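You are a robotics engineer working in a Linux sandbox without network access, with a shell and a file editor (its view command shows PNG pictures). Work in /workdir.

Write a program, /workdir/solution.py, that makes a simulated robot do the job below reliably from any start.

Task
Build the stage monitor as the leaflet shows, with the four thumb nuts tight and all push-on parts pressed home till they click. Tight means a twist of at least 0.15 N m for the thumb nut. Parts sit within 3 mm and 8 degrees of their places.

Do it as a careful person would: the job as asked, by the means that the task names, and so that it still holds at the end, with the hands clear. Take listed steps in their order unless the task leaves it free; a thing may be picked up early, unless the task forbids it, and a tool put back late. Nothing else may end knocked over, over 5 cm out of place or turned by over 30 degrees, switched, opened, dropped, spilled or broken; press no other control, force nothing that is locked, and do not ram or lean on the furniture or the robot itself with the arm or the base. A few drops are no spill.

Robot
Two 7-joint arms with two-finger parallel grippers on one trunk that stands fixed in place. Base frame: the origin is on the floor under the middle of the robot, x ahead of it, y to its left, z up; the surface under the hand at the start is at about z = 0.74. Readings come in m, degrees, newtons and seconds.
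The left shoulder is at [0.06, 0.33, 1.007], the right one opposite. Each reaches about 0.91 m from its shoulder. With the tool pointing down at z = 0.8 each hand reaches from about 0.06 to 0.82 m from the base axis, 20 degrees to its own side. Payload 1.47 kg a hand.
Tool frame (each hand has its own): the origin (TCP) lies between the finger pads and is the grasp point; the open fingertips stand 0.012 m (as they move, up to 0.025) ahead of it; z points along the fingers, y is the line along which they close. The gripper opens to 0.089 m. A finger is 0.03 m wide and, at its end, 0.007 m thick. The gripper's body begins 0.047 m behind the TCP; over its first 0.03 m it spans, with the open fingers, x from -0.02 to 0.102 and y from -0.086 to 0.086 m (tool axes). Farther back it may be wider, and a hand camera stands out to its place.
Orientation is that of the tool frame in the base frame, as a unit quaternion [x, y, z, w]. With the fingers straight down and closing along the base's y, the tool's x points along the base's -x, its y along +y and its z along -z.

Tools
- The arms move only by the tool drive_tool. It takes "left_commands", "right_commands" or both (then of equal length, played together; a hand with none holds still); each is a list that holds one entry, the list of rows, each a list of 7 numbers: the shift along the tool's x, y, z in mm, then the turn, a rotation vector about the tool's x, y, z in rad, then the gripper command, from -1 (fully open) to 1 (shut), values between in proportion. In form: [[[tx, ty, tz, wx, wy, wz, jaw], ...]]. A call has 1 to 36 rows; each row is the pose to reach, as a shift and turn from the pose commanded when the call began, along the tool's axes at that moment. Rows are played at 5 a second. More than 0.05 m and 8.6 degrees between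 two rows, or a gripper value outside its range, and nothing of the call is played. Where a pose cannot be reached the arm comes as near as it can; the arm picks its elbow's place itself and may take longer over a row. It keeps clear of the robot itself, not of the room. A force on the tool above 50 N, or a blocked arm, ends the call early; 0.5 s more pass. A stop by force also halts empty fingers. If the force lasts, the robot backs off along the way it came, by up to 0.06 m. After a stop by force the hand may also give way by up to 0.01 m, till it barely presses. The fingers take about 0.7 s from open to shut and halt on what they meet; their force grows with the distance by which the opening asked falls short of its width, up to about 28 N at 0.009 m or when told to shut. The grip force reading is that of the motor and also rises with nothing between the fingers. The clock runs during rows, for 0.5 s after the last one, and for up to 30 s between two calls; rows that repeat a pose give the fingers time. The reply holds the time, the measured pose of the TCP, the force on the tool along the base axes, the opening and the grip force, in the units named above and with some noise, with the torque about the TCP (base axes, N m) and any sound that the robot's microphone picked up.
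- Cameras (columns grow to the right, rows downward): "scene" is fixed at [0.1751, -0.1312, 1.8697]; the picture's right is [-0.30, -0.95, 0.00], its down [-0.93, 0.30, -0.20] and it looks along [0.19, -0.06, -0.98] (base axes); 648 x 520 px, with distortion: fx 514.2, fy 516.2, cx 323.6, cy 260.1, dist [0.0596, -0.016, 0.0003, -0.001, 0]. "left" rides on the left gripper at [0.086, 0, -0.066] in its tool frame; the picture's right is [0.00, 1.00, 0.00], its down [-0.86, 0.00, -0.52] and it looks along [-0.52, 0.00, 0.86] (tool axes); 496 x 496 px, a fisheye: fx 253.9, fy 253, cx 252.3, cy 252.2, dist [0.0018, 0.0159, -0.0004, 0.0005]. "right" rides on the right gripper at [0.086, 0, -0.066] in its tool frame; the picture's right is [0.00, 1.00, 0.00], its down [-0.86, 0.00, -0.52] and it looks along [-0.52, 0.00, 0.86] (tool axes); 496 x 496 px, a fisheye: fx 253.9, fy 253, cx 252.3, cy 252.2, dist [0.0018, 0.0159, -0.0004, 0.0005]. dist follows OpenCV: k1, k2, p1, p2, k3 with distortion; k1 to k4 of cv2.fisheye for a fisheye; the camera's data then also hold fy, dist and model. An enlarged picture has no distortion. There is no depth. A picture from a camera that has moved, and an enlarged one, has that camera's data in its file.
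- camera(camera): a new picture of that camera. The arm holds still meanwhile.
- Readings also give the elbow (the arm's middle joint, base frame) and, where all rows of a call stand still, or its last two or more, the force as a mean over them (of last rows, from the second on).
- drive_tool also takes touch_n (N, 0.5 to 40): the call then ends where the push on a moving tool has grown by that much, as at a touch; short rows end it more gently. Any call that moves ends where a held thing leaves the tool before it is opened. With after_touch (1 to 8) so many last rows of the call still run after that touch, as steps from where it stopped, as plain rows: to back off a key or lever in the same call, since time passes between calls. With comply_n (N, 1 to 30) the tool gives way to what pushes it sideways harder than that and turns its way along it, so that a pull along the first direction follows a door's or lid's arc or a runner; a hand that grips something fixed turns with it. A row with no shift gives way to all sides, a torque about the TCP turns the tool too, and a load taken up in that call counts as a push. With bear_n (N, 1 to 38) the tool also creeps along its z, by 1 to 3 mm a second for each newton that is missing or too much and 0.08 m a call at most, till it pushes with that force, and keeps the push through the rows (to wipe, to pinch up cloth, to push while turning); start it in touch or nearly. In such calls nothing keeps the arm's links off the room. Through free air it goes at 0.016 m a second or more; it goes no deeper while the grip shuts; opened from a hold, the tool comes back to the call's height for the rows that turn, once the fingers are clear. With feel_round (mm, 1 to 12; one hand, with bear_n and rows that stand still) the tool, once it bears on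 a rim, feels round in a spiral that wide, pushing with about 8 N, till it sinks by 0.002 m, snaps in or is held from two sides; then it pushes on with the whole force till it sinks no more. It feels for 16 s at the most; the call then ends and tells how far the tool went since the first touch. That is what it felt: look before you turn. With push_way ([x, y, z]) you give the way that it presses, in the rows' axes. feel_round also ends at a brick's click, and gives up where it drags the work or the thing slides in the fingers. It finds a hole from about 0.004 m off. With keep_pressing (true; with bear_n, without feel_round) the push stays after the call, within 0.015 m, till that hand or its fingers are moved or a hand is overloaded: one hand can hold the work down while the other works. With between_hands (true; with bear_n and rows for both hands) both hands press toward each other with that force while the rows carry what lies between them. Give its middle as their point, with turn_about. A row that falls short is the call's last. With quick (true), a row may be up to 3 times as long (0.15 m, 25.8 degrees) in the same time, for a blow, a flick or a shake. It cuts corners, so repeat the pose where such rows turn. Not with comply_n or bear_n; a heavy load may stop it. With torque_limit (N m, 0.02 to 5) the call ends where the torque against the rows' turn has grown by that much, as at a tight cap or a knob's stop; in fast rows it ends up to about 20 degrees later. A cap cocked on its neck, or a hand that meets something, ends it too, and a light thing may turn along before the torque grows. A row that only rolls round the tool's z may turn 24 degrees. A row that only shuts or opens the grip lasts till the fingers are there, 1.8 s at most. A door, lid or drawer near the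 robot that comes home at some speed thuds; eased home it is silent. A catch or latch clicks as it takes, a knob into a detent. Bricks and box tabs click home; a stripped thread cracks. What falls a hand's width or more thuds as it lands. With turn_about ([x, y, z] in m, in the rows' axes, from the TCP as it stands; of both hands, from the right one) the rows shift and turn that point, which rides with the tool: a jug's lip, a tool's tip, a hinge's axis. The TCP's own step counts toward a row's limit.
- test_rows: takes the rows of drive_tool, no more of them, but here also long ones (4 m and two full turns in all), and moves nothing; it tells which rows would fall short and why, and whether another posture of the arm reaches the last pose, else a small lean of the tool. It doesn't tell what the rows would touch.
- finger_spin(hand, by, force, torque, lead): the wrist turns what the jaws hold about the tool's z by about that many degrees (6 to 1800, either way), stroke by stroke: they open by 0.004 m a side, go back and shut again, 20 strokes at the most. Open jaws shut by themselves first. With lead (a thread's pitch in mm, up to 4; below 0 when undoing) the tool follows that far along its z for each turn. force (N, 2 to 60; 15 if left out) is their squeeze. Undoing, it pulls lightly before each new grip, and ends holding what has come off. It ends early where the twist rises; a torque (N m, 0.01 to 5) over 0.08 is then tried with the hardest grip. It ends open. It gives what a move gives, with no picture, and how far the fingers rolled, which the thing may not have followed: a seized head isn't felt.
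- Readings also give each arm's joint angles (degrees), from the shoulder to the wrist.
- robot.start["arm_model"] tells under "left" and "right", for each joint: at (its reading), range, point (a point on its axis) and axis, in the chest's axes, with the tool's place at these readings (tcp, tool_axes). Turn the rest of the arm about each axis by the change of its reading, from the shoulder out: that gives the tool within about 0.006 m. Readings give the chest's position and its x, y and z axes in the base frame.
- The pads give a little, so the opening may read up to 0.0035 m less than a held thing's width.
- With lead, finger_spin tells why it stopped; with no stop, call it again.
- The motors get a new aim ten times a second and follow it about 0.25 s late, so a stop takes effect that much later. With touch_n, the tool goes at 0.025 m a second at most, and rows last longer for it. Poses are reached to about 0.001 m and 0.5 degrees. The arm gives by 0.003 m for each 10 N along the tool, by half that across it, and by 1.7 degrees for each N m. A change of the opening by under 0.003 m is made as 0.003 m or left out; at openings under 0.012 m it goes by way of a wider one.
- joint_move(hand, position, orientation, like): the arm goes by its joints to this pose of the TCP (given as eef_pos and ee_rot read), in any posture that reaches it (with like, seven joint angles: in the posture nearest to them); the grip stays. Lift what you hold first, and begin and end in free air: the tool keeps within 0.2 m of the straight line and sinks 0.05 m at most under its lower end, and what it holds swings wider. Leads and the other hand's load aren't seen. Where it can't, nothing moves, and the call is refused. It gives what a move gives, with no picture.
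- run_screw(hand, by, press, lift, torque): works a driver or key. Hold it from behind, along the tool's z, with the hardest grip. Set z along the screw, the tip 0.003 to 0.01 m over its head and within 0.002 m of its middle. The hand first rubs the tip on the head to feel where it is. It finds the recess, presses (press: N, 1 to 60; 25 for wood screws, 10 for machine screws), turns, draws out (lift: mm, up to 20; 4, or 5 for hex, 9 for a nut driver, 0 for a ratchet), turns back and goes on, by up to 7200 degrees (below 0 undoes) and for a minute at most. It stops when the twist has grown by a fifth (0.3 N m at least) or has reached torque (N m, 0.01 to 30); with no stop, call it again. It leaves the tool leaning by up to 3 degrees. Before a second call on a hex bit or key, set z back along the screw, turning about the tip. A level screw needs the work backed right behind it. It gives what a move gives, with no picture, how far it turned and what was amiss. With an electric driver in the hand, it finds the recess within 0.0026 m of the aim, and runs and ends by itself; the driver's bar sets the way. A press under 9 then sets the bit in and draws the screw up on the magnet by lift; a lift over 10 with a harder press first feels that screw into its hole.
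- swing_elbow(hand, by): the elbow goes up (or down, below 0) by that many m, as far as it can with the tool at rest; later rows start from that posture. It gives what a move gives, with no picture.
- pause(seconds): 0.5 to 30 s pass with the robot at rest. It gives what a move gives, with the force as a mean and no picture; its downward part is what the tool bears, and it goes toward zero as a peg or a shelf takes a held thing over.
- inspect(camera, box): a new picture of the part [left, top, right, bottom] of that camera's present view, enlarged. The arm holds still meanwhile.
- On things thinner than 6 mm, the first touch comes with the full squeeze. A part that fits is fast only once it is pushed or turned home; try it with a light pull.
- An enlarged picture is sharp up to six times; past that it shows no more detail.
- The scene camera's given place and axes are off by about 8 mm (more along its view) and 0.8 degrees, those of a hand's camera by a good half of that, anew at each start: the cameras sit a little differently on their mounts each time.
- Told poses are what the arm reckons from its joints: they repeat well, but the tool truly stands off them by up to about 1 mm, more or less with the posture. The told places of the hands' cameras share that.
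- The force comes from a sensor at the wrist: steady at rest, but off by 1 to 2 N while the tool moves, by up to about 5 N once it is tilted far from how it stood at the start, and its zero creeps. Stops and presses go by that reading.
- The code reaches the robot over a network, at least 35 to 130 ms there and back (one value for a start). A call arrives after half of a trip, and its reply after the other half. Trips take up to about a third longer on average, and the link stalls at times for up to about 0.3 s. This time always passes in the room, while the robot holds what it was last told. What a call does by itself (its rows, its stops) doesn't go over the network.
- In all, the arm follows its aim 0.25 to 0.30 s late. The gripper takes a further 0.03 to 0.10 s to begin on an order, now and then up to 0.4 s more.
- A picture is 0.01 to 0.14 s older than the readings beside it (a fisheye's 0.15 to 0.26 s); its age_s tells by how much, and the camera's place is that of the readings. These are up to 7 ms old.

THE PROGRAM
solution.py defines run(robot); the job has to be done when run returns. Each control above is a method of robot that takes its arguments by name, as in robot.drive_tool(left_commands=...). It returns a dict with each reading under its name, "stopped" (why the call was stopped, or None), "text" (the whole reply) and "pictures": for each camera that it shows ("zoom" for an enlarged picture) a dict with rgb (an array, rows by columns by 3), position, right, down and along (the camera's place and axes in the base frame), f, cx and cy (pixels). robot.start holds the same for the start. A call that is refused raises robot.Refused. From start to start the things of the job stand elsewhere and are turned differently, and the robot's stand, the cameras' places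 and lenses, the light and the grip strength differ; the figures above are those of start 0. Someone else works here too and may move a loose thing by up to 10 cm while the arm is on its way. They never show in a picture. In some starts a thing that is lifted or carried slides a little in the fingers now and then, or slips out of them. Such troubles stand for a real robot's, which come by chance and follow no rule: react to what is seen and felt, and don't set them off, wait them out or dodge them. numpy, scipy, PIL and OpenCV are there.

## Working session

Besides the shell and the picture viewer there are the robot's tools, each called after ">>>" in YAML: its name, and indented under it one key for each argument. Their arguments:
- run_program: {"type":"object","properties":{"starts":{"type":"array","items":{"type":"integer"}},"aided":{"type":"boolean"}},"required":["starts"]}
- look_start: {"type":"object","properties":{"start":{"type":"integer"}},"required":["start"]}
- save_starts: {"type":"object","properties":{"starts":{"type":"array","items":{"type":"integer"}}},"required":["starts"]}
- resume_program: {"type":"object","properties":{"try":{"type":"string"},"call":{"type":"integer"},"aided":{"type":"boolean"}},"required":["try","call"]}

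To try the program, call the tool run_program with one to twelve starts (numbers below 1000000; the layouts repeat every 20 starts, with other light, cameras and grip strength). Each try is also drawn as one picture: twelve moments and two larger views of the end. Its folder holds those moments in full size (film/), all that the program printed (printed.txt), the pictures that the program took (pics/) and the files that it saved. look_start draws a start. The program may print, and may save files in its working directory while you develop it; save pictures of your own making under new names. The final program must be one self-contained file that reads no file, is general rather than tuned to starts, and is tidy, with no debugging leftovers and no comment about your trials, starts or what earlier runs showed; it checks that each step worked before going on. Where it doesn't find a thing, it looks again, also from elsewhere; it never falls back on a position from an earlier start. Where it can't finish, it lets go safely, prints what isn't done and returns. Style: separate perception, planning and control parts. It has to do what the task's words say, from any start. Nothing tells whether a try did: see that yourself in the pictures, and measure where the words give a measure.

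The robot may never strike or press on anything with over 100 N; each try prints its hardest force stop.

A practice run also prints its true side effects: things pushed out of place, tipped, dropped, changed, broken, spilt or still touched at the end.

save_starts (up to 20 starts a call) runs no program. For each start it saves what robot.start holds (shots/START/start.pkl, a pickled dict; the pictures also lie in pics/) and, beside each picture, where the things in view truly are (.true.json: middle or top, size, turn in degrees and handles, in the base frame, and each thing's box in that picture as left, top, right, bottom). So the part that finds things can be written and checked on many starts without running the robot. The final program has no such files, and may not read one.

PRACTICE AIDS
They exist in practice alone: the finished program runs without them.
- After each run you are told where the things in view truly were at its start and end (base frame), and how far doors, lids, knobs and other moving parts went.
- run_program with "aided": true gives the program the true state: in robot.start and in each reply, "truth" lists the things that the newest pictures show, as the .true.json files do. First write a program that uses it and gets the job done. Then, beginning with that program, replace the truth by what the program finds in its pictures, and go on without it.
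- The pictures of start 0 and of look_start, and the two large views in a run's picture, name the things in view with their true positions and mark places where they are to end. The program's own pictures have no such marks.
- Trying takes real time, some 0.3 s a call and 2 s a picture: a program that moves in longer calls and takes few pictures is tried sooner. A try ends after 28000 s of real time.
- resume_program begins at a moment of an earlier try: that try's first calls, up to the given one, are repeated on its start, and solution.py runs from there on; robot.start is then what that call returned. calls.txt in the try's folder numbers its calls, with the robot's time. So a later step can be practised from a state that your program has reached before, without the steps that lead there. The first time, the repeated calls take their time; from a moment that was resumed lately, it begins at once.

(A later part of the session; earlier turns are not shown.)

>>> run_program:
  starts: [110,111,112,113,114,115,116,117,118,121,124,127]
  aided: true

```text
start 110: the program ran to its end; ended at 2199 s after 1111 calls; force stops 1, the hardest at 50 N; side effects: none; picture: runs/024_start110/film.png
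truly, at the start (base frame, m): woofer gasket middle [0.424, 0.152, 0.755], turned -91.0 degrees; yellow-cone woofer middle [0.576, 0.151, 0.782], turned -91.0 degrees; dome tweeter middle [0.587, -0.445, 0.763], turned -90.0 degrees; port tube middle [0.587, -0.525, 0.774], turned -90.0 degrees; port tube middle [0.587, -0.6, 0.774], turned -90.0 degrees; thumb nut middle [0.408, -0.444, 0.751], turned 68.0 degrees; thumb nut middle [0.541, -0.57, 0.751], turned -172.0 degrees; thumb nut middle [0.43, -0.542, 0.751], turned -90.0 degrees; thumb nut middle [0.43, -0.598, 0.751], turned -90.0 degrees; tweeter horn middle [0.495, -0.471, 0.757], turned 0.0 degrees; guard bar middle [0.544, 0.053, 0.771], turned -91.0 degrees; guard bar middle [0.544, 0.011, 0.771], turned -91.0 degrees; rubber bumper middle [0.36, -0.43, 0.753], turned -90.0 degrees; rubber bumper middle [0.543, -0.671, 0.748], turned 135.0 degrees; rubber bumper middle [0.369, -0.526, 0.753], turned 8.0 degrees; rubber bumper middle [0.388, -0.596, 0.753], turned -3.0 degrees
truly, at the end (base frame, m): woofer gasket middle [0.485, -0.145, 0.842], turned -90.0 degrees; yellow-cone woofer middle [0.486, -0.144, 0.836], turned -90.0 degrees; dome tweeter middle [0.587, -0.445, 0.763], turned -90.0 degrees; port tube middle [0.587, -0.525, 0.774], turned -90.0 degrees; port tube middle [0.587, -0.6, 0.774], turned -90.0 degrees; thumb nut middle [0.44, -0.189, 0.854], turned -74.0 degrees; thumb nut middle [0.53, -0.19, 0.854], turned 177.0 degrees; thumb nut middle [0.531, -0.099, 0.854], turned -92.0 degrees; thumb nut middle [0.441, -0.099, 0.854], turned -74.0 degrees; tweeter horn middle [0.495, -0.471, 0.757], turned 0.0 degrees; guard bar middle [0.544, 0.053, 0.771], turned -91.0 degrees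; guard bar middle [0.544, 0.011, 0.771], turned -91.0 degrees; rubber bumper middle [0.407, -0.072, 0.848], turned 14.0 degrees; rubber bumper middle [0.565, -0.073, 0.848], turned -119.0 degrees; rubber bumper middle [0.405, -0.34, 0.848], turned 76.0 degrees; rubber bumper middle [0.563, -0.341, 0.848], turned 41.0 degrees

start 111: the program ran to its end; ended at 2013 s after 969 calls; force stops 0; side effects: none; picture: runs/024_start111/film.png
truly, at the start (base frame, m): woofer gasket middle [0.349, 0.21, 0.755], turned -96.0 degrees; yellow-cone woofer middle [0.5, 0.195, 0.782], turned -96.0 degrees; dome tweeter middle [0.537, -0.395, 0.763], turned -90.0 degrees; port tube middle [0.544, -0.49, 0.764], turned 5.0 degrees; port tube middle [0.537, -0.55, 0.774], turned -90.0 degrees; thumb nut middle [0.285, -0.431, 0.751], turned -80.0 degrees; thumb nut middle [0.386, -0.505, 0.751], turned -118.0 degrees; thumb nut middle [0.333, -0.532, 0.751], turned -57.0 degrees; thumb nut middle [0.488, -0.498, 0.751], turned 123.0 degrees; tweeter horn middle [0.386, -0.406, 0.757], turned 21.0 degrees; guard bar middle [0.46, 0.101, 0.771], turned -96.0 degrees; guard bar middle [0.456, 0.059, 0.771], turned -96.0 degrees; rubber bumper middle [0.305, -0.39, 0.753], turned 90.0 degrees; rubber bumper middle [0.337, -0.616, 0.748], turned -87.0 degrees; rubber bumper middle [0.331, -0.474, 0.753], turned 73.0 degrees; rubber bumper middle [0.433, -0.504, 0.753], turned -21.0 degrees
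truly, at the end (base frame, m): woofer gasket middle [0.432, -0.097, 0.842], turned -179.0 degrees; yellow-cone woofer middle [0.432, -0.097, 0.836], turned -89.0 degrees; dome tweeter middle [0.537, -0.395, 0.763], turned -90.0 degrees; port tube middle [0.548, -0.511, 0.764], turned -76.0 degrees; port tube middle [0.537, -0.55, 0.774], turned -90.0 degrees; thumb nut middle [0.387, -0.143, 0.854], turned 0.0 degrees; thumb nut middle [0.475, -0.05, 0.854], turned -4.0 degrees; thumb nut middle [0.477, -0.141, 0.854], turned -20.0 degrees; thumb nut middle [0.385, -0.052, 0.854], turned 126.0 degrees; tweeter horn middle [0.386, -0.406, 0.757], turned 21.0 degrees; guard bar middle [0.46, 0.101, 0.771], turned -96.0 degrees; guard bar middle [0.456, 0.059, 0.771], turned -96.0 degrees; rubber bumper middle [0.35, -0.026, 0.848], turned -163.0 degrees; rubber bumper middle [0.514, -0.291, 0.848], turned -87.0 degrees; rubber bumper middle [0.508, -0.023, 0.848], turned 137.0 degrees; rubber bumper middle [0.356, -0.294, 0.848], turned 30.0 degrees

start 112: the program ran to its end; ended at 2051 s after 1057 calls; force stops 0; side effects: none; picture: runs/024_start112/film.png
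truly, at the start (base frame, m): woofer gasket middle [0.347, 0.154, 0.755], turned -94.0 degrees; yellow-cone woofer middle [0.509, 0.172, 0.782], turned -173.0 degrees; dome tweeter middle [0.537, -0.445, 0.763], turned -90.0 degrees; port tube middle [0.537, -0.525, 0.774], turned -90.0 degrees; port tube middle [0.537, -0.6, 0.774], turned -90.0 degrees; thumb nut middle [0.329, -0.67, 0.746], turned -136.0 degrees; thumb nut middle [0.475, -0.545, 0.751], turned -83.0 degrees; thumb nut middle [0.282, -0.506, 0.751], turned 14.0 degrees; thumb nut middle [0.371, -0.571, 0.751], turned -38.0 degrees; tweeter horn middle [0.455, -0.445, 0.757], turned -90.0 degrees; guard bar middle [0.461, 0.047, 0.771], turned -94.0 degrees; guard bar middle [0.458, 0.005, 0.771], turned -94.0 degrees; rubber bumper middle [0.31, -0.43, 0.753], turned -90.0 degrees; rubber bumper middle [0.322, -0.469, 0.753], turned 135.0 degrees; rubber bumper middle [0.31, -0.542, 0.753], turned -90.0 degrees; rubber bumper middle [0.386, -0.485, 0.753], turned -179.0 degrees
truly, at the end (base frame, m): woofer gasket middle [0.438, -0.146, 0.842], turned -180.0 degrees; yellow-cone woofer middle [0.437, -0.147, 0.836], turned 180.0 degrees; dome tweeter middle [0.537, -0.446, 0.763], turned -90.0 degrees; port tube middle [0.537, -0.526, 0.774], turned -90.0 degrees; port tube middle [0.537, -0.601, 0.774], turned -90.0 degrees; thumb nut middle [0.392, -0.101, 0.854], turned -16.0 degrees; thumb nut middle [0.483, -0.101, 0.854], turned 14.0 degrees; thumb nut middle [0.483, -0.191, 0.854], turned 2.0 degrees; thumb nut middle [0.393, -0.192, 0.854], turned 38.0 degrees; tweeter horn middle [0.455, -0.446, 0.757], turned -90.0 degrees; guard bar middle [0.461, 0.047, 0.771], turned -94.0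 degrees; guard bar middle [0.458, 0.005, 0.771], turned -94.0 degrees; rubber bumper middle [0.374, -0.373, 0.748], turned -150.0 degrees; rubber bumper middle [0.516, -0.074, 0.848], turned 166.0 degrees; rubber bumper middle [0.518, -0.342, 0.848], turned -87.0 degrees; level knob middle [0.439, -0.332, 0.851], turned -72.0 degrees

start 113: the program ran to its end; ended at 2071 s after 957 calls; force stops 0; side effects: none; picture: runs/024_start113/film.png
truly, at the start (base frame, m): woofer gasket middle [0.367, 0.05, 0.755], turned -94.0 degrees; yellow-cone woofer middle [0.55, 0.046, 0.782], turned -172.0 degrees; dome tweeter middle [0.537, -0.545, 0.763], turned -90.0 degrees; port tube middle [0.534, -0.648, 0.763], turned -163.0 degrees; port tube middle [0.546, -0.712, 0.764], turned -82.0 degrees; thumb nut middle [0.37, -0.528, 0.751], turned -104.0 degrees; thumb nut middle [0.363, -0.596, 0.751], turned -88.0 degrees; thumb nut middle [0.419, -0.643, 0.751], turned 176.0 degrees; thumb nut middle [0.285, -0.719, 0.751], turned -83.0 degrees; tweeter horn middle [0.454, -0.567, 0.757], turned -105.0 degrees; guard bar middle [0.481, -0.057, 0.771], turned -94.0 degrees; guard bar middle [0.477, -0.098, 0.771], turned -94.0 degrees; rubber bumper middle [0.31, -0.53, 0.753], turned -90.0 degrees; rubber bumper middle [0.319, -0.772, 0.748], turned -60.0 degrees; rubber bumper middle [0.31, -0.642, 0.753], turned -90.0 degrees; rubber bumper middle [0.377, -0.658, 0.753], turned 161.0 degrees
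truly, at the end (base frame, m): woofer gasket middle [0.435, -0.256, 0.842], turned 179.0 degrees; yellow-cone woofer middle [0.434, -0.255, 0.836], turned 179.0 degrees; dome tweeter middle [0.537, -0.545, 0.763], turned -90.0 degrees; port tube middle [0.534, -0.648, 0.764], turned -163.0 degrees; port tube middle [0.546, -0.713, 0.764], turned -92.0 degrees; thumb nut middle [0.389, -0.3, 0.854], turned -41.0 degrees; thumb nut middle [0.39, -0.21, 0.854], turned 8.0 degrees; thumb nut middle [0.48, -0.211, 0.854], turned -64.0 degrees; thumb nut middle [0.479, -0.301, 0.854], turned 159.0 degrees; tweeter horn middle [0.454, -0.567, 0.757], turned -105.0 degrees; guard bar middle [0.481, -0.057, 0.771], turned -94.0 degrees; guard bar middle [0.477, -0.098, 0.771], turned -94.0 degrees; rubber bumper middle [0.514, -0.185, 0.848], turned 51.0 degrees; rubber bumper middle [0.356, -0.182, 0.848], turned 13.0 degrees; rubber bumper middle [0.353, -0.45, 0.848], turned -31.0 degrees; rubber bumper middle [0.511, -0.453, 0.848], turned -140.0 degrees

start 114: the program ran to its end; ended at 2197 s after 1027 calls; force stops 0; side effects: none; picture: runs/024_start114/film.png
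truly, at the start (base frame, m): woofer gasket middle [0.347, 0.144, 0.755], turned -88.0 degrees; yellow-cone woofer middle [0.502, 0.168, 0.782], turned 24.0 degrees; dome tweeter middle [0.537, -0.445, 0.763], turned -90.0 degrees; port tube middle [0.518, -0.538, 0.764], turned -179.0 degrees; port tube middle [0.537, -0.6, 0.774], turned -90.0 degrees; thumb nut middle [0.38, -0.43, 0.751], turned -90.0 degrees; thumb nut middle [0.38, -0.486, 0.751], turned -90.0 degrees; thumb nut middle [0.353, -0.537, 0.751], turned 165.0 degrees; thumb nut middle [0.351, -0.623, 0.751], turned 119.0 degrees; tweeter horn middle [0.468, -0.458, 0.757], turned 175.0 degrees; guard bar middle [0.471, 0.049, 0.771], turned -88.0 degrees; guard bar middle [0.472, 0.007, 0.771], turned -88.0 degrees; rubber bumper middle [0.31, -0.43, 0.753], turned -90.0 degrees; rubber bumper middle [0.476, -0.671, 0.748], turned 174.0 degrees; rubber bumper middle [0.373, -0.577, 0.753], turned 65.0 degrees; rubber bumper middle [0.31, -0.598, 0.753], turned -90.0 degrees
truly, at the end (base frame, m): woofer gasket middle [0.432, -0.143, 0.842], turned 90.0 degrees; yellow-cone woofer middle [0.432, -0.141, 0.836], turned 0.0 degrees; dome tweeter middle [0.537, -0.445, 0.763], turned -90.0 degrees; port tube middle [0.512, -0.497, 0.764], turned 100.0 degrees; port tube middle [0.537, -0.6, 0.774], turned -90.0 degrees; thumb nut middle [0.477, -0.187, 0.854], turned -85.0 degrees; thumb nut middle [0.477, -0.097, 0.854], turned -81.0 degrees; thumb nut middle [0.386, -0.097, 0.854], turned 170.0 degrees; thumb nut middle [0.386, -0.187, 0.854], turned 179.0 degrees; tweeter horn middle [0.468, -0.458, 0.757], turned 175.0 degrees; guard bar middle [0.471, 0.05, 0.771], turned -89.0 degrees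; guard bar middle [0.472, 0.007, 0.771], turned -88.0 degrees; rubber bumper middle [0.511, -0.07, 0.848], turned 83.0 degrees; rubber bumper middle [0.353, -0.07, 0.848], turned 67.0 degrees; rubber bumper middle [0.352, -0.338, 0.848], turned 64.0 degrees; rubber bumper middle [0.51, -0.338, 0.848], turned -16.0 degrees

start 115: the program ran to its end; ended at 2885 s after 1737 calls; force stops 0; side effects: none; picture: runs/024_start115/film.png
truly, at the start (base frame, m): woofer gasket middle [0.343, 0.06, 0.755], turned -94.0 degrees; yellow-cone woofer middle [0.495, 0.048, 0.782], turned -94.0 degrees; dome tweeter middle [0.537, -0.545, 0.763], turned -90.0 degrees; port tube middle [0.639, -0.735, 0.759], turned -18.0 degrees; port tube middle [0.496, -0.721, 0.767], turned 93.0 degrees; thumb nut middle [0.367, -0.536, 0.751], turned 143.0 degrees; thumb nut middle [0.414, -0.724, 0.751], turned -23.0 degrees; thumb nut middle [0.398, -0.669, 0.751], turned -103.0 degrees; thumb nut middle [0.347, -0.711, 0.751], turned -69.0 degrees; tweeter horn middle [0.455, -0.545, 0.757], turned -90.0 degrees; guard bar middle [0.456, -0.047, 0.771], turned -94.0 degrees; guard bar middle [0.453, -0.089, 0.771], turned -94.0 degrees; rubber bumper middle [0.301, -0.56, 0.753], turned 160.0 degrees; rubber bumper middle [0.344, -0.579, 0.753], turned -25.0 degrees; rubber bumper middle [0.342, -0.65, 0.753], turned -152.0 degrees; rubber bumper middle [0.41, -0.614, 0.753], turned -112.0 degrees
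truly, at the end (base frame, m): woofer gasket middle [0.437, -0.244, 0.842], turned -89.0 degrees; yellow-cone woofer middle [0.437, -0.244, 0.836], turned -90.0 degrees; dome tweeter middle [0.537, -0.545, 0.763], turned -90.0 degrees; port tube middle [0.639, -0.735, 0.759], turned -18.0 degrees; port tube middle [0.496, -0.721, 0.767], turned 95.0 degrees; thumb nut middle [0.392, -0.29, 0.854], turned 36.0 degrees; thumb nut middle [0.483, -0.29, 0.854], turned -36.0 degrees; thumb nut middle [0.483, -0.199, 0.854], turned 9.0 degrees; thumb nut middle [0.392, -0.199, 0.854], turned 55.0 degrees; tweeter horn middle [0.455, -0.545, 0.757], turned -90.0 degrees; guard bar middle [0.456, -0.047, 0.771], turned -94.0 degrees; guard bar middle [0.453, -0.089, 0.771], turned -94.0 degrees; rubber bumper middle [0.389, -0.687, 0.755], turned 154.0 degrees; rubber bumper middle [0.359, -0.441, 0.848], turned -24.0 degrees; rubber bumper middle [0.517, -0.44, 0.848], turned -123.0 degrees; rubber bumper middle [0.453, -0.542, 0.753], turned -94.0 degrees

start 116: the program ran to its end; ended at 2161 s after 998 calls; force stops 0; side effects: none; picture: runs/024_start116/film.png
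truly, at the start (base frame, m): woofer gasket middle [0.349, 0.151, 0.755], turned -90.0 degrees; yellow-cone woofer middle [0.499, 0.182, 0.782], turned 171.0 degrees; dome tweeter middle [0.537, -0.445, 0.763], turned -90.0 degrees; port tube middle [0.537, -0.525, 0.774], turned -90.0 degrees; port tube middle [0.549, -0.605, 0.764], turned 11.0 degrees; thumb nut middle [0.431, -0.655, 0.746], turned -59.0 degrees; thumb nut middle [0.39, -0.539, 0.751], turned -33.0 degrees; thumb nut middle [0.349, -0.545, 0.751], turned -109.0 degrees; thumb nut middle [0.38, -0.598, 0.751], turned -90.0 degrees; tweeter horn middle [0.455, -0.445, 0.757], turned -90.0 degrees; guard bar middle [0.47, 0.053, 0.771], turned -90.0 degrees; guard bar middle [0.47, 0.011, 0.771], turned -90.0 degrees; rubber bumper middle [0.344, -0.47, 0.753], turned -97.0 degrees; rubber bumper middle [0.318, -0.427, 0.753], turned -5.0 degrees; rubber bumper middle [0.307, -0.555, 0.753], turned 153.0 degrees; rubber bumper middle [0.31, -0.598, 0.753], turned -90.0 degrees
truly, at the end (base frame, m): woofer gasket middle [0.44, -0.146, 0.842], turned 180.0 degrees; yellow-cone woofer middle [0.439, -0.145, 0.836], turned 180.0 degrees; dome tweeter middle [0.537, -0.445, 0.763], turned -90.0 degrees; port tube middle [0.537, -0.525, 0.774], turned -90.0 degrees; port tube middle [0.545, -0.581, 0.764], turned 91.0 degrees; thumb nut middle [0.393, -0.101, 0.854], turned 34.0 degrees; thumb nut middle [0.393, -0.191, 0.854], turned 55.0 degrees; thumb nut middle [0.484, -0.191, 0.854], turned 178.0 degrees; thumb nut middle [0.484, -0.101, 0.854], turned 39.0 degrees; tweeter horn middle [0.455, -0.445, 0.757], turned -90.0 degrees; guard bar middle [0.47, 0.053, 0.771], turned -90.0 degrees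; guard bar middle [0.47, 0.011, 0.771], turned -90.0 degrees; rubber bumper middle [0.518, -0.074, 0.848], turned -50.0 degrees; rubber bumper middle [0.36, -0.074, 0.848], turned 123.0 degrees; rubber bumper middle [0.518, -0.342, 0.848], turned 175.0 degrees; rubber bumper middle [0.36, -0.342, 0.848], turned -90.0 degrees

start 117: the program ran to its end; ended at 1976 s after 940 calls; force stops 0; side effects: none; picture: runs/024_start117/film.png
truly, at the start (base frame, m): woofer gasket middle [0.449, 0.101, 0.755], turned -90.0 degrees; yellow-cone woofer middle [0.603, 0.133, 0.782], turned -106.0 degrees; dome tweeter middle [0.637, -0.495, 0.763], turned -90.0 degrees; port tube middle [0.637, -0.575, 0.774], turned -90.0 degrees; port tube middle [0.652, -0.646, 0.764], turned 103.0 degrees; thumb nut middle [0.438, -0.493, 0.751], turned -41.0 degrees; thumb nut middle [0.515, -0.574, 0.751], turned 13.0 degrees; thumb nut middle [0.483, -0.656, 0.751], turned -88.0 degrees; thumb nut middle [0.6, -0.644, 0.751], turned -69.0 degrees; tweeter horn middle [0.555, -0.495, 0.757], turned -90.0 degrees; guard bar middle [0.57, 0.003, 0.771], turned -90.0 degrees; guard bar middle [0.57, -0.039, 0.771], turned -90.0 degrees; rubber bumper middle [0.466, -0.712, 0.748], turned 66.0 degrees; rubber bumper middle [0.387, -0.495, 0.753], turned -30.0 degrees; rubber bumper middle [0.393, -0.565, 0.753], turned -135.0 degrees; rubber bumper middle [0.41, -0.648, 0.753], turned -90.0 degrees
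truly, at the end (base frame, m): woofer gasket middle [0.529, -0.194, 0.842], turned -90.0 degrees; yellow-cone woofer middle [0.529, -0.193, 0.836], turned -90.0 degrees; dome tweeter middle [0.637, -0.495, 0.763], turned -90.0 degrees; port tube middle [0.637, -0.575, 0.774], turned -90.0 degrees; port tube middle [0.628, -0.649, 0.764], turned -178.0 degrees; thumb nut middle [0.484, -0.239, 0.854], turned -142.0 degrees; thumb nut middle [0.575, -0.149, 0.854], turned 5.0 degrees; thumb nut middle [0.484, -0.148, 0.854], turned 21.0 degrees; thumb nut middle [0.574, -0.239, 0.854], turned -5.0 degrees; tweeter horn middle [0.555, -0.495, 0.757], turned -90.0 degrees; guard bar middle [0.57, 0.003, 0.771], turned -90.0 degrees; guard bar middle [0.57, -0.039, 0.771], turned -90.0 degrees; rubber bumper middle [0.45, -0.122, 0.848], turned -170.0 degrees; rubber bumper middle [0.608, -0.122, 0.848], turned 59.0 degrees; rubber bumper middle [0.608, -0.39, 0.848], turned -77.0 degrees; rubber bumper middle [0.45, -0.39, 0.848], turned -91.0 degrees

start 118: the program ran to its end; ended at 2640 s after 1577 calls; force stops 0; side effects: none; picture: runs/024_start118/film.png
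truly, at the start (base frame, m): woofer gasket middle [0.393, 0.082, 0.755], turned -90.0 degrees; yellow-cone woofer middle [0.563, 0.091, 0.782], turned 44.0 degrees; dome tweeter middle [0.587, -0.495, 0.763], turned -90.0 degrees; port tube middle [0.597, -0.555, 0.764], turned 142.0 degrees; port tube middle [0.563, -0.642, 0.764], turned 10.0 degrees; thumb nut middle [0.427, -0.522, 0.751], turned -50.0 degrees; thumb nut middle [0.647, -0.638, 0.746], turned -172.0 degrees; thumb nut middle [0.398, -0.58, 0.751], turned 38.0 degrees; thumb nut middle [0.459, -0.638, 0.751], turned -117.0 degrees; tweeter horn middle [0.505, -0.495, 0.757], turned -90.0 degrees; guard bar middle [0.514, -0.015, 0.771], turned -90.0 degrees; guard bar middle [0.515, -0.057, 0.771], turned -90.0 degrees; rubber bumper middle [0.383, -0.478, 0.753], turned -130.0 degrees; rubber bumper middle [0.339, -0.514, 0.753], turned -65.0 degrees; rubber bumper middle [0.331, -0.595, 0.753], turned -161.0 degrees; rubber bumper middle [0.61, -0.648, 0.753], turned -1.0 degrees
truly, at the end (base frame, m): woofer gasket middle [0.489, -0.192, 0.842], turned 0.0 degrees; yellow-cone woofer middle [0.49, -0.192, 0.836], turned 0.0 degrees; dome tweeter middle [0.587, -0.495, 0.763], turned -90.0 degrees; port tube middle [0.597, -0.555, 0.764], turned 142.0 degrees; port tube middle [0.563, -0.642, 0.764], turned 10.0 degrees; thumb nut middle [0.443, -0.237, 0.854], turned -59.0 degrees; thumb nut middle [0.443, -0.146, 0.854], turned 152.0 degrees; thumb nut middle [0.534, -0.146, 0.854], turned 33.0 degrees; thumb nut middle [0.534, -0.237, 0.854], turned -32.0 degrees; tweeter horn middle [0.505, -0.495, 0.757], turned -90.0 degrees; guard bar middle [0.515, -0.015, 0.771], turned -90.0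 degrees; guard bar middle [0.515, -0.057, 0.771], turned -90.0 degrees; rubber bumper middle [0.427, -0.583, 0.755], turned -25.0 degrees; rubber bumper middle [0.41, -0.388, 0.848], turned -70.0 degrees; rubber bumper middle [0.331, -0.595, 0.753], turned -161.0 degrees; rubber bumper middle [0.61, -0.648, 0.753], turned -1.0 degrees

start 121: the program ran to its end; ended at 2196 s after 995 calls; force stops 0; side effects: none; picture: runs/024_start121/film.png
truly, at the start (base frame, m): woofer gasket middle [0.472, 0.137, 0.755], turned -90.0 degrees; yellow-cone woofer middle [0.643, 0.121, 0.782], turned 86.0 degrees; dome tweeter middle [0.637, -0.445, 0.763], turned -90.0 degrees; port tube middle [0.644, -0.55, 0.764], turned -155.0 degrees; port tube middle [0.637, -0.6, 0.774], turned -90.0 degrees; thumb nut middle [0.48, -0.43, 0.751], turned -90.0 degrees; thumb nut middle [0.421, -0.532, 0.751], turned -10.0 degrees; thumb nut middle [0.471, -0.587, 0.751], turned -19.0 degrees; thumb nut middle [0.586, -0.618, 0.751], turned 67.0 degrees; tweeter horn middle [0.56, -0.457, 0.757], turned 31.0 degrees; guard bar middle [0.593, 0.039, 0.771], turned -90.0 degrees; guard bar middle [0.593, -0.003, 0.771], turned -90.0 degrees; rubber bumper middle [0.383, -0.444, 0.753], turned -2.0 degrees; rubber bumper middle [0.438, -0.463, 0.753], turned -178.0 degrees; rubber bumper middle [0.382, -0.554, 0.753], turned -39.0 degrees; rubber bumper middle [0.457, -0.529, 0.753], turned 1.0 degrees
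truly, at the end (base frame, m): woofer gasket middle [0.533, -0.149, 0.842], turned -89.0 degrees; yellow-cone woofer middle [0.533, -0.147, 0.836], turned 90.0 degrees; dome tweeter middle [0.637, -0.445, 0.763], turned -90.0 degrees; port tube middle [0.644, -0.55, 0.764], turned -155.0 degrees; port tube middle [0.637, -0.6, 0.774], turned -90.0 degrees; thumb nut middle [0.489, -0.194, 0.854], turned 145.0 degrees; thumb nut middle [0.578, -0.102, 0.854], turned 27.0 degrees; thumb nut middle [0.488, -0.103, 0.854], turned 89.0 degrees; thumb nut middle [0.579, -0.193, 0.854], turned 130.0 degrees; tweeter horn middle [0.56, -0.457, 0.757], turned 31.0 degrees; guard bar middle [0.593, 0.039, 0.771], turned -90.0 degrees; guard bar middle [0.593, -0.003, 0.771], turned -90.0 degrees; rubber bumper middle [0.612, -0.075, 0.848], turned 111.0 degrees; rubber bumper middle [0.454, -0.077, 0.848], turned 175.0 degrees; rubber bumper middle [0.614, -0.343, 0.848], turned 22.0 degrees; rubber bumper middle [0.456, -0.345, 0.848], turned 45.0 degrees

start 124: the program ran to its end; ended at 2501 s after 1029 calls; force stops 0; side effects: none; picture: runs/024_start124/film.png
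truly, at the start (base frame, m): woofer gasket middle [0.357, 0.09, 0.755], turned -90.0 degrees; yellow-cone woofer middle [0.525, 0.106, 0.782], turned 92.0 degrees; dome tweeter middle [0.537, -0.495, 0.763], turned -90.0 degrees; port tube middle [0.562, -0.564, 0.764], turned -81.0 degrees; port tube middle [0.537, -0.65, 0.774], turned -90.0 degrees; thumb nut middle [0.38, -0.48, 0.751], turned -90.0 degrees; thumb nut middle [0.596, -0.644, 0.746], turned 164.0 degrees; thumb nut middle [0.426, -0.557, 0.751], turned 90.0 degrees; thumb nut middle [0.393, -0.674, 0.751], turned -121.0 degrees; tweeter horn middle [0.455, -0.495, 0.757], turned -90.0 degrees; guard bar middle [0.478, -0.008, 0.771], turned -90.0 degrees; guard bar middle [0.478, -0.05, 0.771], turned -90.0 degrees; rubber bumper middle [0.341, -0.488, 0.753], turned 50.0 degrees; rubber bumper middle [0.31, -0.536, 0.753], turned -90.0 degrees; rubber bumper middle [0.28, -0.58, 0.753], turned 106.0 degrees; rubber bumper middle [0.328, -0.668, 0.753], turned -77.0 degrees
truly, at the end (base frame, m): woofer gasket middle [0.438, -0.196, 0.842], turned -89.0 degrees; yellow-cone woofer middle [0.439, -0.195, 0.836], turned 91.0 degrees; dome tweeter middle [0.537, -0.495, 0.763], turned -90.0 degrees; port tube middle [0.566, -0.564, 0.764], turned -17.0 degrees; port tube middle [0.537, -0.65, 0.774], turned -90.0 degrees; thumb nut middle [0.484, -0.24, 0.854], turned -144.0 degrees; thumb nut middle [0.483, -0.15, 0.854], turned 92.0 degrees; thumb nut middle [0.393, -0.241, 0.854], turned -107.0 degrees; tweeter horn middle [0.455, -0.495, 0.757], turned -90.0 degrees; guard bar middle [0.478, -0.008, 0.771], turned -90.0 degrees; guard bar middle [0.478, -0.05, 0.771], turned -90.0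 degrees; rubber bumper middle [0.516, -0.123, 0.848], turned 88.0 degrees; rubber bumper middle [0.361, -0.392, 0.848], turned -75.0 degrees; rubber bumper middle [0.28, -0.58, 0.753], turned 106.0 degrees; rubber bumper middle [0.519, -0.391, 0.848], turned -3.0 degrees; level knob middle [0.489, -0.582, 0.753], turned -20.0 degrees

start 127: the program ran to its end; ended at 2223 s after 1027 calls; force stops 0; side effects: none; picture: runs/024_start127/film.png
truly, at the start (base frame, m): woofer gasket middle [0.459, 0.063, 0.755], turned -95.0 degrees; yellow-cone woofer middle [0.61, 0.049, 0.782], turned -95.0 degrees; dome tweeter middle [0.637, -0.545, 0.763], turned -90.0 degrees; port tube middle [0.637, -0.625, 0.774], turned -90.0 degrees; port tube middle [0.663, -0.695, 0.764], turned 86.0 degrees; thumb nut middle [0.446, -0.767, 0.746], turned 42.0 degrees; thumb nut middle [0.396, -0.653, 0.751], turned -132.0 degrees; thumb nut middle [0.591, -0.602, 0.751], turned 172.0 degrees; thumb nut middle [0.596, -0.705, 0.751], turned -114.0 degrees; tweeter horn middle [0.555, -0.545, 0.757], turned -90.0 degrees; guard bar middle [0.57, -0.046, 0.771], turned -95.0 degrees; guard bar middle [0.566, -0.088, 0.771], turned -95.0 degrees; rubber bumper middle [0.41, -0.53, 0.753], turned -90.0 degrees; rubber bumper middle [0.42, -0.582, 0.753], turned -157.0 degrees; rubber bumper middle [0.463, -0.684, 0.753], turned 134.0 degrees; rubber bumper middle [0.519, -0.606, 0.753], turned -171.0 degrees
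truly, at the end (base frame, m): woofer gasket middle [0.54, -0.246, 0.842], turned -91.0 degrees; yellow-cone woofer middle [0.541, -0.245, 0.836], turned -91.0 degrees; dome tweeter middle [0.637, -0.545, 0.763], turned -90.0 degrees; port tube middle [0.637, -0.625, 0.774], turned -90.0 degrees; port tube middle [0.666, -0.695, 0.763], turned 23.0 degrees; thumb nut middle [0.585, -0.291, 0.854], turned -25.0 degrees; thumb nut middle [0.494, -0.29, 0.854], turned 162.0 degrees; thumb nut middle [0.496, -0.199, 0.854], turned -111.0 degrees; thumb nut middle [0.587, -0.201, 0.854], turned -77.0 degrees; tweeter horn middle [0.555, -0.545, 0.757], turned -90.0 degrees; guard bar middle [0.57, -0.046, 0.771], turned -95.0 degrees; guard bar middle [0.566, -0.088, 0.771], turned -95.0 degrees; rubber bumper middle [0.463, -0.172, 0.848], turned 35.0 degrees; rubber bumper middle [0.458, -0.44, 0.848], turned -129.0 degrees; rubber bumper middle [0.621, -0.175, 0.848], turned 170.0 degrees; rubber bumper middle [0.616, -0.443, 0.848], turned -159.0 degrees
```

```bash
cd /workdir; for d in runs/024_*; do echo "== $d: $(grep -a -c 'STEP OK' $d/log.txt) ok; $(grep -a 'STEP FAILED\|OUT OF TIME\|BUG' $d/log.txt | tr '\n' ' ')"; grep -a ">>" $d/log.txt | grep -av "dropped on purpose\|Not done" | cut -c6-110 | uniq -c ; done
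```

```text
== runs/024_start110: 12 ok; 
      1 woofer: the left hand's move ended early: stopped in row 4 (left hand): the held thing left the tool; the
== runs/024_start111: 12 ok; 
      1 thumb nut: it lies the other way up
== runs/024_start112: 11 ok; # STEP FAILED bumper 236 
      6 bumper: no hand can get a grip on it
== runs/024_start113: 12 ok; 
      1 gasket: the left hand's move ended early: stopped in row 7 (left hand): the held thing left the tool; the
      1 thumb nut: it is no longer where it was
== runs/024_start114: 12 ok; 
      1 gasket: the left hand's move ended early: stopped in row 7 (left hand): the held thing left the tool; the
      1 gasket: the left hand's move ended early: stopped in row 14 (left hand): the held thing left the tool; th
      1 level knob: it lies the other way up
== runs/024_start115: 9 ok; # OUT OF TIME 
      1 gasket: it does not go into its seat
      1 gasket: the left hand's move ended early: stopped in row 4 (left hand): the held thing left the tool; the
== runs/024_start116: 12 ok; 
      1 thumb nut: it is no longer where it was
      1 thumb nut: it lies the other way up
      1 bumper: it lies the other way up
      1 level knob: it lies the other way up
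== runs/024_start117: 12 ok; 
      1 level knob: it lies the other way up
== runs/024_start118: 8 ok; # OUT OF TIME 
      1 gasket: the left hand's move ended early: stopped in row 10 (left hand): the held thing left the tool; th
      1 thumb nut: the fingers did not close on it
      1 thumb nut: no hand can get a grip on it
== runs/024_start121: 12 ok; 
      1 thumb nut: it lies the other way up
      1 bumper: it lies the other way up
      1 level knob: it lies the other way up
== runs/024_start124: 10 ok; # OUT OF TIME 
      2 thumb nut: it lies the other way up
      1 thumb nut: it turns without getting tight
== runs/024_start127: 12 ok; 
      1 thumb nut: it lies the other way up
```

```bash
cd /workdir && for s in 115 118; do echo "=== $s"; grep -a "^# \(====\|PICK\|SETDOWN\|DROPPED\|STEP\|SPOILT\|>>\|admit\|search\)" runs/024_start$s/log.txt | awk '/^# search/{n++;next} {if(n)printf "   (%d searches)\n",n; n=0; print}' | cut -c1-110 | awk '/==== (fuse|thumb|bumper)/{f=1} f' | head -75; done
```

```text
=== 115
# ==== fuse (-66, -14, -18) call 260 t 328
# PICK r [294 -599 753] t89 c2.8(g0.9 p1.7 u0.0) gap27 h170/-90 t17/16 lift0.0
# SETDOWN [445.1 -630.2 752.9]
# DROPPED fuse [389 -626 789] t89 s1.00 row 11 gap 0.0
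# >> fuse: dropped on purpose
# ==== fuse (-66, -14, -18) call 278 t 377
# admit fuse [382 -636 753] t90 s0.87
   (1 searches)
# PICK r [382 -636 753] t90 c6.7(g1.4 p1.0 u3.7) gap23 h-140/60 t12/78 lift9.0
# STEP OK fuse 146
# PICK r [367 -536 751] t180 c9.4(g6.7 p1.2 u1.1) gap31 h75/167 t55/35 lift6.9
# SETDOWN [378.8 -540.2 755.0]
# admit thumb nut [384 -538 755] t93 s0.77
   (1 searches)
# SPOILT lying
# PICK r [384 -538 755] t93 c0.5(g0.1 p0.2 u0.0) gap31 h169/-141 t15/12 lift0.0
# PICK r [383 -538 756] t90 c0.0(g0.0 p0.0 u0.0) gap31 h-11/-13 t0/0 lift0.0
# SETDOWN [378.8 -540.2 755.0]
# admit thumb nut [383 -540 756] t82 s0.72
   (1 searches)
# SPOILT flat
# ==== thumb nut (-45, 17, 8.5) call 471 t 652
# PICK r [383 -540 756] t82 c2.6(g0.8 p0.5 u1.0) gap31 h167/-45 t10/72 lift0.0
# STEP OK thumb nut 404
# ==== thumb nut (45, 107, 8.5) call 519 t 878
# PICK r [398 -669 751] t0 c0.5(g0.0 p0.0 u0.3) gap31 h0/120 t0/0 lift0.0
# STEP OK thumb nut 229
# ==== thumb nut (-45, 107, 8.5) call 567 t 1107
# PICK r [347 -711 751] t0 c0.7(g0.2 p0.0 u0.3) gap31 h-90/45 t0/0 lift0.0
# STEP OK thumb nut 227
# ==== thumb nut (45, 17, 8.5) call 616 t 1334
# PICK r [414 -725 751] t0 c2.6(g2.2 p0.0 u0.2) gap31 h-135/-135 t0/0 lift1.1
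# STEP OK thumb nut 227
# PICK r [301 -560 753] t180 c3.5(g2.1 p0.0 u1.0) gap32 h-0/64 t18/72 lift11.2
# SETDOWN [386.8 -693.7 756.1]
# admit bumper [389 -688 755] t89 s0.84
   (1 searches)
# SPOILT lying
# PICK r [389 -688 755] t89 c0.0(g0.0 p0.0 u0.0) gap32 h-116/-103 t1/0 lift0.0
# PICK r [389 -688 755] t92 c0.0(g0.0 p0.0 u0.0) gap32 h64/64 t2/0 lift0.0
# PICK r [390 -686 755] t91 c0.0(g0.0 p0.0 u0.0) gap32 h-116/-103 t1/0 lift0.0
# ==== bumper (-79, -134, 0) call 742 t 1708
# PICK r [344 -579 753] t0 c0.5(g0.0 p0.0 u0.4) gap32 h-120/-120 t0/0 lift0.0
# STEP OK bumper 202
# ==== bumper (79, -134, 0) call 780 t 1762
# PICK r [410 -614 753] t0 c0.4(g0.0 p0.0 u0.3) gap32 h15/60 t0/0 lift0.0
# DROPPED bumper [473 -511 847] t0 s1.00 row 6 gap 0.0
# >> bumper: dropped on purpose
# ==== bumper (79, -134, 0) call 796 t 1788
# admit bumper [359 -441 849] t3 s1.00
   (12 searches)
# admit bumper [359 -441 848] t1 s1.00
   (10 searches)
# PICK r [342 -650 753] t0 c0.5(g0.0 p0.1 u0.3) gap32 h-120/-90 t0/0 lift0.0
# STEP OK bumper 1123
# >> Not done: the bumper at (79, 134) mm on the cabinet is not fitted.
# >> Not done: the bumper at (-79, 134) mm on the cabinet is not fitted.
# >> Not done: the level knob at (0, -124) mm on the cabinet is not fitted.
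=== 118
# ==== fuse (-66, -14, -18) call 174 t 209
# PICK r [478 -670 753] t88 c4.3(g3.2 p1.0 u0.0) gap42 h72/116 t15/15 lift0.0
# SETDOWN [457.2 -577.9 752.9]
# DROPPED fuse [471 -571 795] t88 s1.00 row 10 gap 0.0
# >> fuse: dropped on purpose
# ==== fuse (-66, -14, -18) call 192 t 258
# admit fuse [467 -567 754] t90 s0.85
   (1 searches)
# PICK r [467 -567 754] t90 c2.4(g0.7 p0.1 u1.3) gap27 h24/105 t25/65 lift8.5
# STEP OK fuse 146
# PICK r [461 -638 751] t180 c7.2(g5.5 p0.3 u1.1) gap31 h-0/-77 t40/50 lift11.7
# SETDOWN [467.9 -586.4 755.0]
   (16 searches)
# admit thumb nut [681 31 748] t84 s0.70
   (1 searches)
# SPOILT lying
# ==== thumb nut (-45, 17, 8.5) call 1163 t 1435
# PICK r [428 -522 751] t0 c0.4(g0.0 p0.0 u0.3) gap31 h-30/-30 t0/0 lift0.0
# STEP OK thumb nut 1311
# ==== thumb nut (45, 107, 8.5) call 1214 t 1666
# PICK r [399 -580 751] t0 c0.4(g0.0 p0.0 u0.3) gap31 h0/0 t0/0 lift0.0
# STEP OK thumb nut 225
# ==== thumb nut (-45, 107, 8.5) call 1263 t 1891
# PICK l [681 31 748] t84 c1.5(g0.6 p0.3 u0.3) gap31 h-75/-120 t6/90 lift0.0
# >> thumb nut: the fingers did not close on it
# ==== thumb nut (-45, 107, 8.5) call 1279 t 1916
# admit thumb nut [847 181 751] t49 s0.90
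   (1 searches)
# PICK r [650 -637 746] t0 c2.7(g0.8 p1.4 u0.3) gap31 h-0/-15 t0/0 lift0.0
# STEP OK thumb nut 250
# ==== thumb nut (45, 17, 8.5) call 1340 t 2141
# >> thumb nut: no hand can get a grip on it
# ==== thumb nut (45, 17, 8.5) call 1340 t 2141
# admit thumb nut [459 -584 755] t90 s0.81
   (1 searches)
# PICK r [459 -584 755] t90 c2.7(g1.2 p0.3 u0.7) gap31 h-75/120 t18/72 lift0.8
# DROPPED thumb nut [467 -522 810] t96 s1.00 row 6 gap 0.0
# >> thumb nut: dropped on purpose
# ==== thumb nut (45, 17, 8.5) call 1387 t 2194
# admit thumb nut [458 -532 752] t0 s0.93
   (1 searches)
# PICK r [458 -532 752] t0 c0.5(g0.0 p0.0 u0.4) gap31 h44/120 t0/0 lift0.0
# STEP OK thumb nut 299
# PICK r [384 -478 753] t180 c5.7(g4.3 p0.0 u1.0) gap32 h-15/64 t25/65 lift8.0
# SETDOWN [423.3 -587.8 756.1]
# admit bumper [428 -583 756] t88 s0.86
   (1 searches)
# SPOILT lying
# PICK r [428 -583 756] t88 c0.0(g0.0 p0.0 u0.0) gap32 h-115/-103 t2/0 lift0.0
# PICK r [427 -583 756] t93 c0.0(g0.0 p0.0 u0.0) gap32 h65/64 t3/0 lift0.0
# PICK r [429 -580 756] t89 c0.0(g0.0 p0.0 u0.0) gap32 h-115/-103 t1/0 lift0.0
# ==== bumper (-79, -134, 0) call 1539 t 2588
# PICK r [340 -514 753] t0 c1.0(g0.2 p0.4 u0.3) gap32 h0/0 t0/0 lift0.0
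# STEP OK bumper 200
# >> Not done: the bumper at (79, -134) mm on the cabinet is not fitted.
# >> Not done: the bumper at (79, 134) mm on the cabinet is not fitted.
# >> Not done: the bumper at (-79, 134) mm on the cabinet is not fitted.
# >> Not done: the level knob at (0, -124) mm on the cabinet is not fitted.
```

```bash
cd /workdir && awk '/SETDOWN \[467.9/{f=1} /SPOILT lying/{f=0} f' runs/024_start118/log.txt | grep -a "^# \(study\|search\|admit\|LETGO\)" | cut -c1-170 | head -50; awk '/no hand can get a grip/{f=1} /PICK r .459/{f=0} f' runs/024_start118/log.txt | grep -a "^# \(study\|search\|admit\|LETGO\)" | cut -c1-170 | head
```

```text
# LETGO thumb nut [466 -581 766] t90 s1.00 above aim 10.9
# study thumb nut [459 -584 755] t90 s0.96 [303, 307, 311] -> thumb nut [459 -584 755] t90 s0.66 2.6s
# study thumb nut [402 -398 750] t92 s0.71 [315, 319, 323] -> thumb nut [419 -416 850] t59 s0.36 2.5s
# search [0.47 -0.58 0.74] 10s missing ['thumb nut'] weak []
# study thumb nut [369 -361 750] t90 s0.67 [346, 350, 354] -> thumb nut [369 -359 752] t60 s0.00 1.7s
# study thumb nut [375 -370 750] t89 s0.67 [358, 362, 366] -> thumb nut [382 -365 757] t86 s0.26 1.5s
# search [0.47 -0.58 0.74] 9s missing ['thumb nut'] weak []
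# study thumb nut [620 -459 756] t45 s0.50 [391, 395, 399] -> thumb nut [624 -450 755] t47 s0.39 2.1s
# study thumb nut [504 -646 756] t44 s0.44 [403, 407, 411] -> thumb nut [501 -646 768] t58 s0.38 2.3s
# search [0.48 -0.60 0.74] 9s missing ['thumb nut'] weak []
# study thumb nut [488 -437 750] t88 s0.51 [434, 438, 442] -> thumb nut [479 -434 749] t84 s0.34 2.2s
# study thumb nut [501 -677 756] t43 s0.46 [446, 450, 454] -> thumb nut [509 -682 755] t102 s0.35 2.0s
# search [0.48 -0.57 0.74] 9s missing ['thumb nut'] weak []
# study thumb nut [506 -652 756] t45 s0.54 [475, 479, 483] -> thumb nut [501 -646 768] t57 s0.38 2.5s
# study thumb nut [496 -643 755] t89 s0.41 [487, 491, 495] -> thumb nut [501 -644 762] t58 s0.39 2.5s
# search [0.38 -0.72 0.74] 9s missing ['thumb nut'] weak []
# study thumb nut [459 -586 756] t45 s0.65 [517, 521, 525] -> thumb nut [459 -584 755] t90 s0.70 2.0s
# study thumb nut [560 -680 755] t88 s0.58 [529, 533, 537] -> thumb nut [564 -681 757] t101 s0.38 2.2s
# search [0.58 -0.72 0.74] 9s missing ['thumb nut'] weak []
# study thumb nut [485 -327 851] t45 s0.58 [565, 569, 573] -> thumb nut [482 -318 851] t63 s0.32 2.5s
# study thumb nut [460 -582 755] t91 s0.54 [577, 581, 585] -> thumb nut [459 -584 756] t90 s0.70 1.9s
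# study thumb nut [528 -243 851] t44 s0.52 [591, 595, 599] -> thumb nut [535 -236 847] t22 s0.42 2.3s
# study thumb nut [625 -569 756] t45 s0.45 [605, 609, 613] -> thumb nut [631 -554 775] t82 s0.30 1.9s
# search [0.62 -0.47 0.74] 18s missing ['thumb nut'] weak []
# study thumb nut [538 -674 756] t45 s0.45 [636, 640, 644] -> thumb nut [542 -682 755] t77 s0.37 2.2s
# search [0.34 -0.47 0.74] 7s missing ['thumb nut'] weak []
# study thumb nut [332 -673 756] t44 s0.49 [669, 673, 677] -> thumb nut [328 -680 756] t63 s0.43 2.3s
# study thumb nut [621 -505 756] t47 s0.48 [681, 685, 689] -> thumb nut [631 -508 775] t81 s0.29 2.1s
# search [0.48 -0.57 0.74] 9s missing ['thumb nut'] weak []
# study thumb nut [389 -98 756] t42 s0.65 [719, 723, 727] -> thumb nut [392 -91 769] t81 s0.35 2.0s
# study thumb nut [391 -433 756] t47 s0.62 [733, 737, 741] -> thumb nut [393 -434 749] t96 s0.34 2.2s
# study thumb nut [402 -269 850] t88 s0.62 [745, 749, 753] -> thumb nut [403 -272 850] t76 s0.44 2.3s
# study thumb nut [545 -328 851] t45 s0.57 [757, 761, 765] -> thumb nut [548 -340 848] t59 s0.28 2.3s
# search [0.49 -0.25 0.84] 19s missing ['thumb nut'] weak []
# study thumb nut [454 -50 756] t44 s0.65 [798, 802, 806] -> thumb nut [444 -63 757] t59 s0.50 2.7s
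# study thumb nut [602 -95 756] t45 s0.58 [810, 814, 818] -> thumb nut [597 -81 750] t84 s0.44 2.5s
# study thumb nut [488 -189 850] t90 s0.54 [822, 826, 830] -> thumb nut [491 -193 864] t40 s0.57 2.8s
# study thumb nut [551 -326 850] t90 s0.42 [836, 840, 844] -> thumb nut [548 -339 852] t58 s0.29 2.6s
# search [0.49 -0.25 0.84] 20s missing ['thumb nut'] weak []
# study thumb nut [439 -216 851] t45 s0.56 [871, 875, 879] -> thumb nut [439 -206 850] t78 s0.49 2.5s
# study thumb nut [316 -80 755] t91 s0.52 [883, 887, 891] -> thumb nut [318 -75 756] t65 s0.43 2.3s
# study thumb nut [438 -447 750] t89 s0.51 [897, 901, 905] -> thumb nut [428 -447 754] t80 s0.33 1.7s
# study thumb nut [443 -153 851] t46 s0.50 [911, 915, 919] -> thumb nut [447 -149 846] t23 s0.45 2.1s
# search [0.34 -0.33 0.74] 19s missing ['thumb nut'] weak []
# study thumb nut [445 -62 755] t90 s0.59 [944, 948, 952] -> thumb nut [439 -61 756] t96 s0.58 2.1s
# study thumb nut [575 -14 756] t44 s0.58 [956, 960, 964] -> thumb nut [587 -8 758] t81 s0.53 1.9s
# study thumb nut [507 -194 846] t0 s0.54 [968, 972, 976] -> thumb nut [491 -193 864] t4 s0.49 1.9s
# study thumb nut [434 -197 851] t47 s0.51 [980, 984, 988] -> thumb nut [439 -189 850] t80 s0.54 1.8s
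# search [0.34 -0.19 0.74] 16s missing ['thumb nut'] weak []
# study thumb nut [578 -396 850] t90 s0.58 [1013, 1017, 1021] -> thumb nut [577 -398 849] t92 s0.39 1.9s
# study thumb nut [459 -584 755] t89 s0.75 [1363, 1367, 1371] -> thumb nut [459 -584 755] t90 s0.81 2.2s
# admit thumb nut [459 -584 755] t90 s0.81
# search [0.48 -0.60 0.74] 7s missing [] weak []
```

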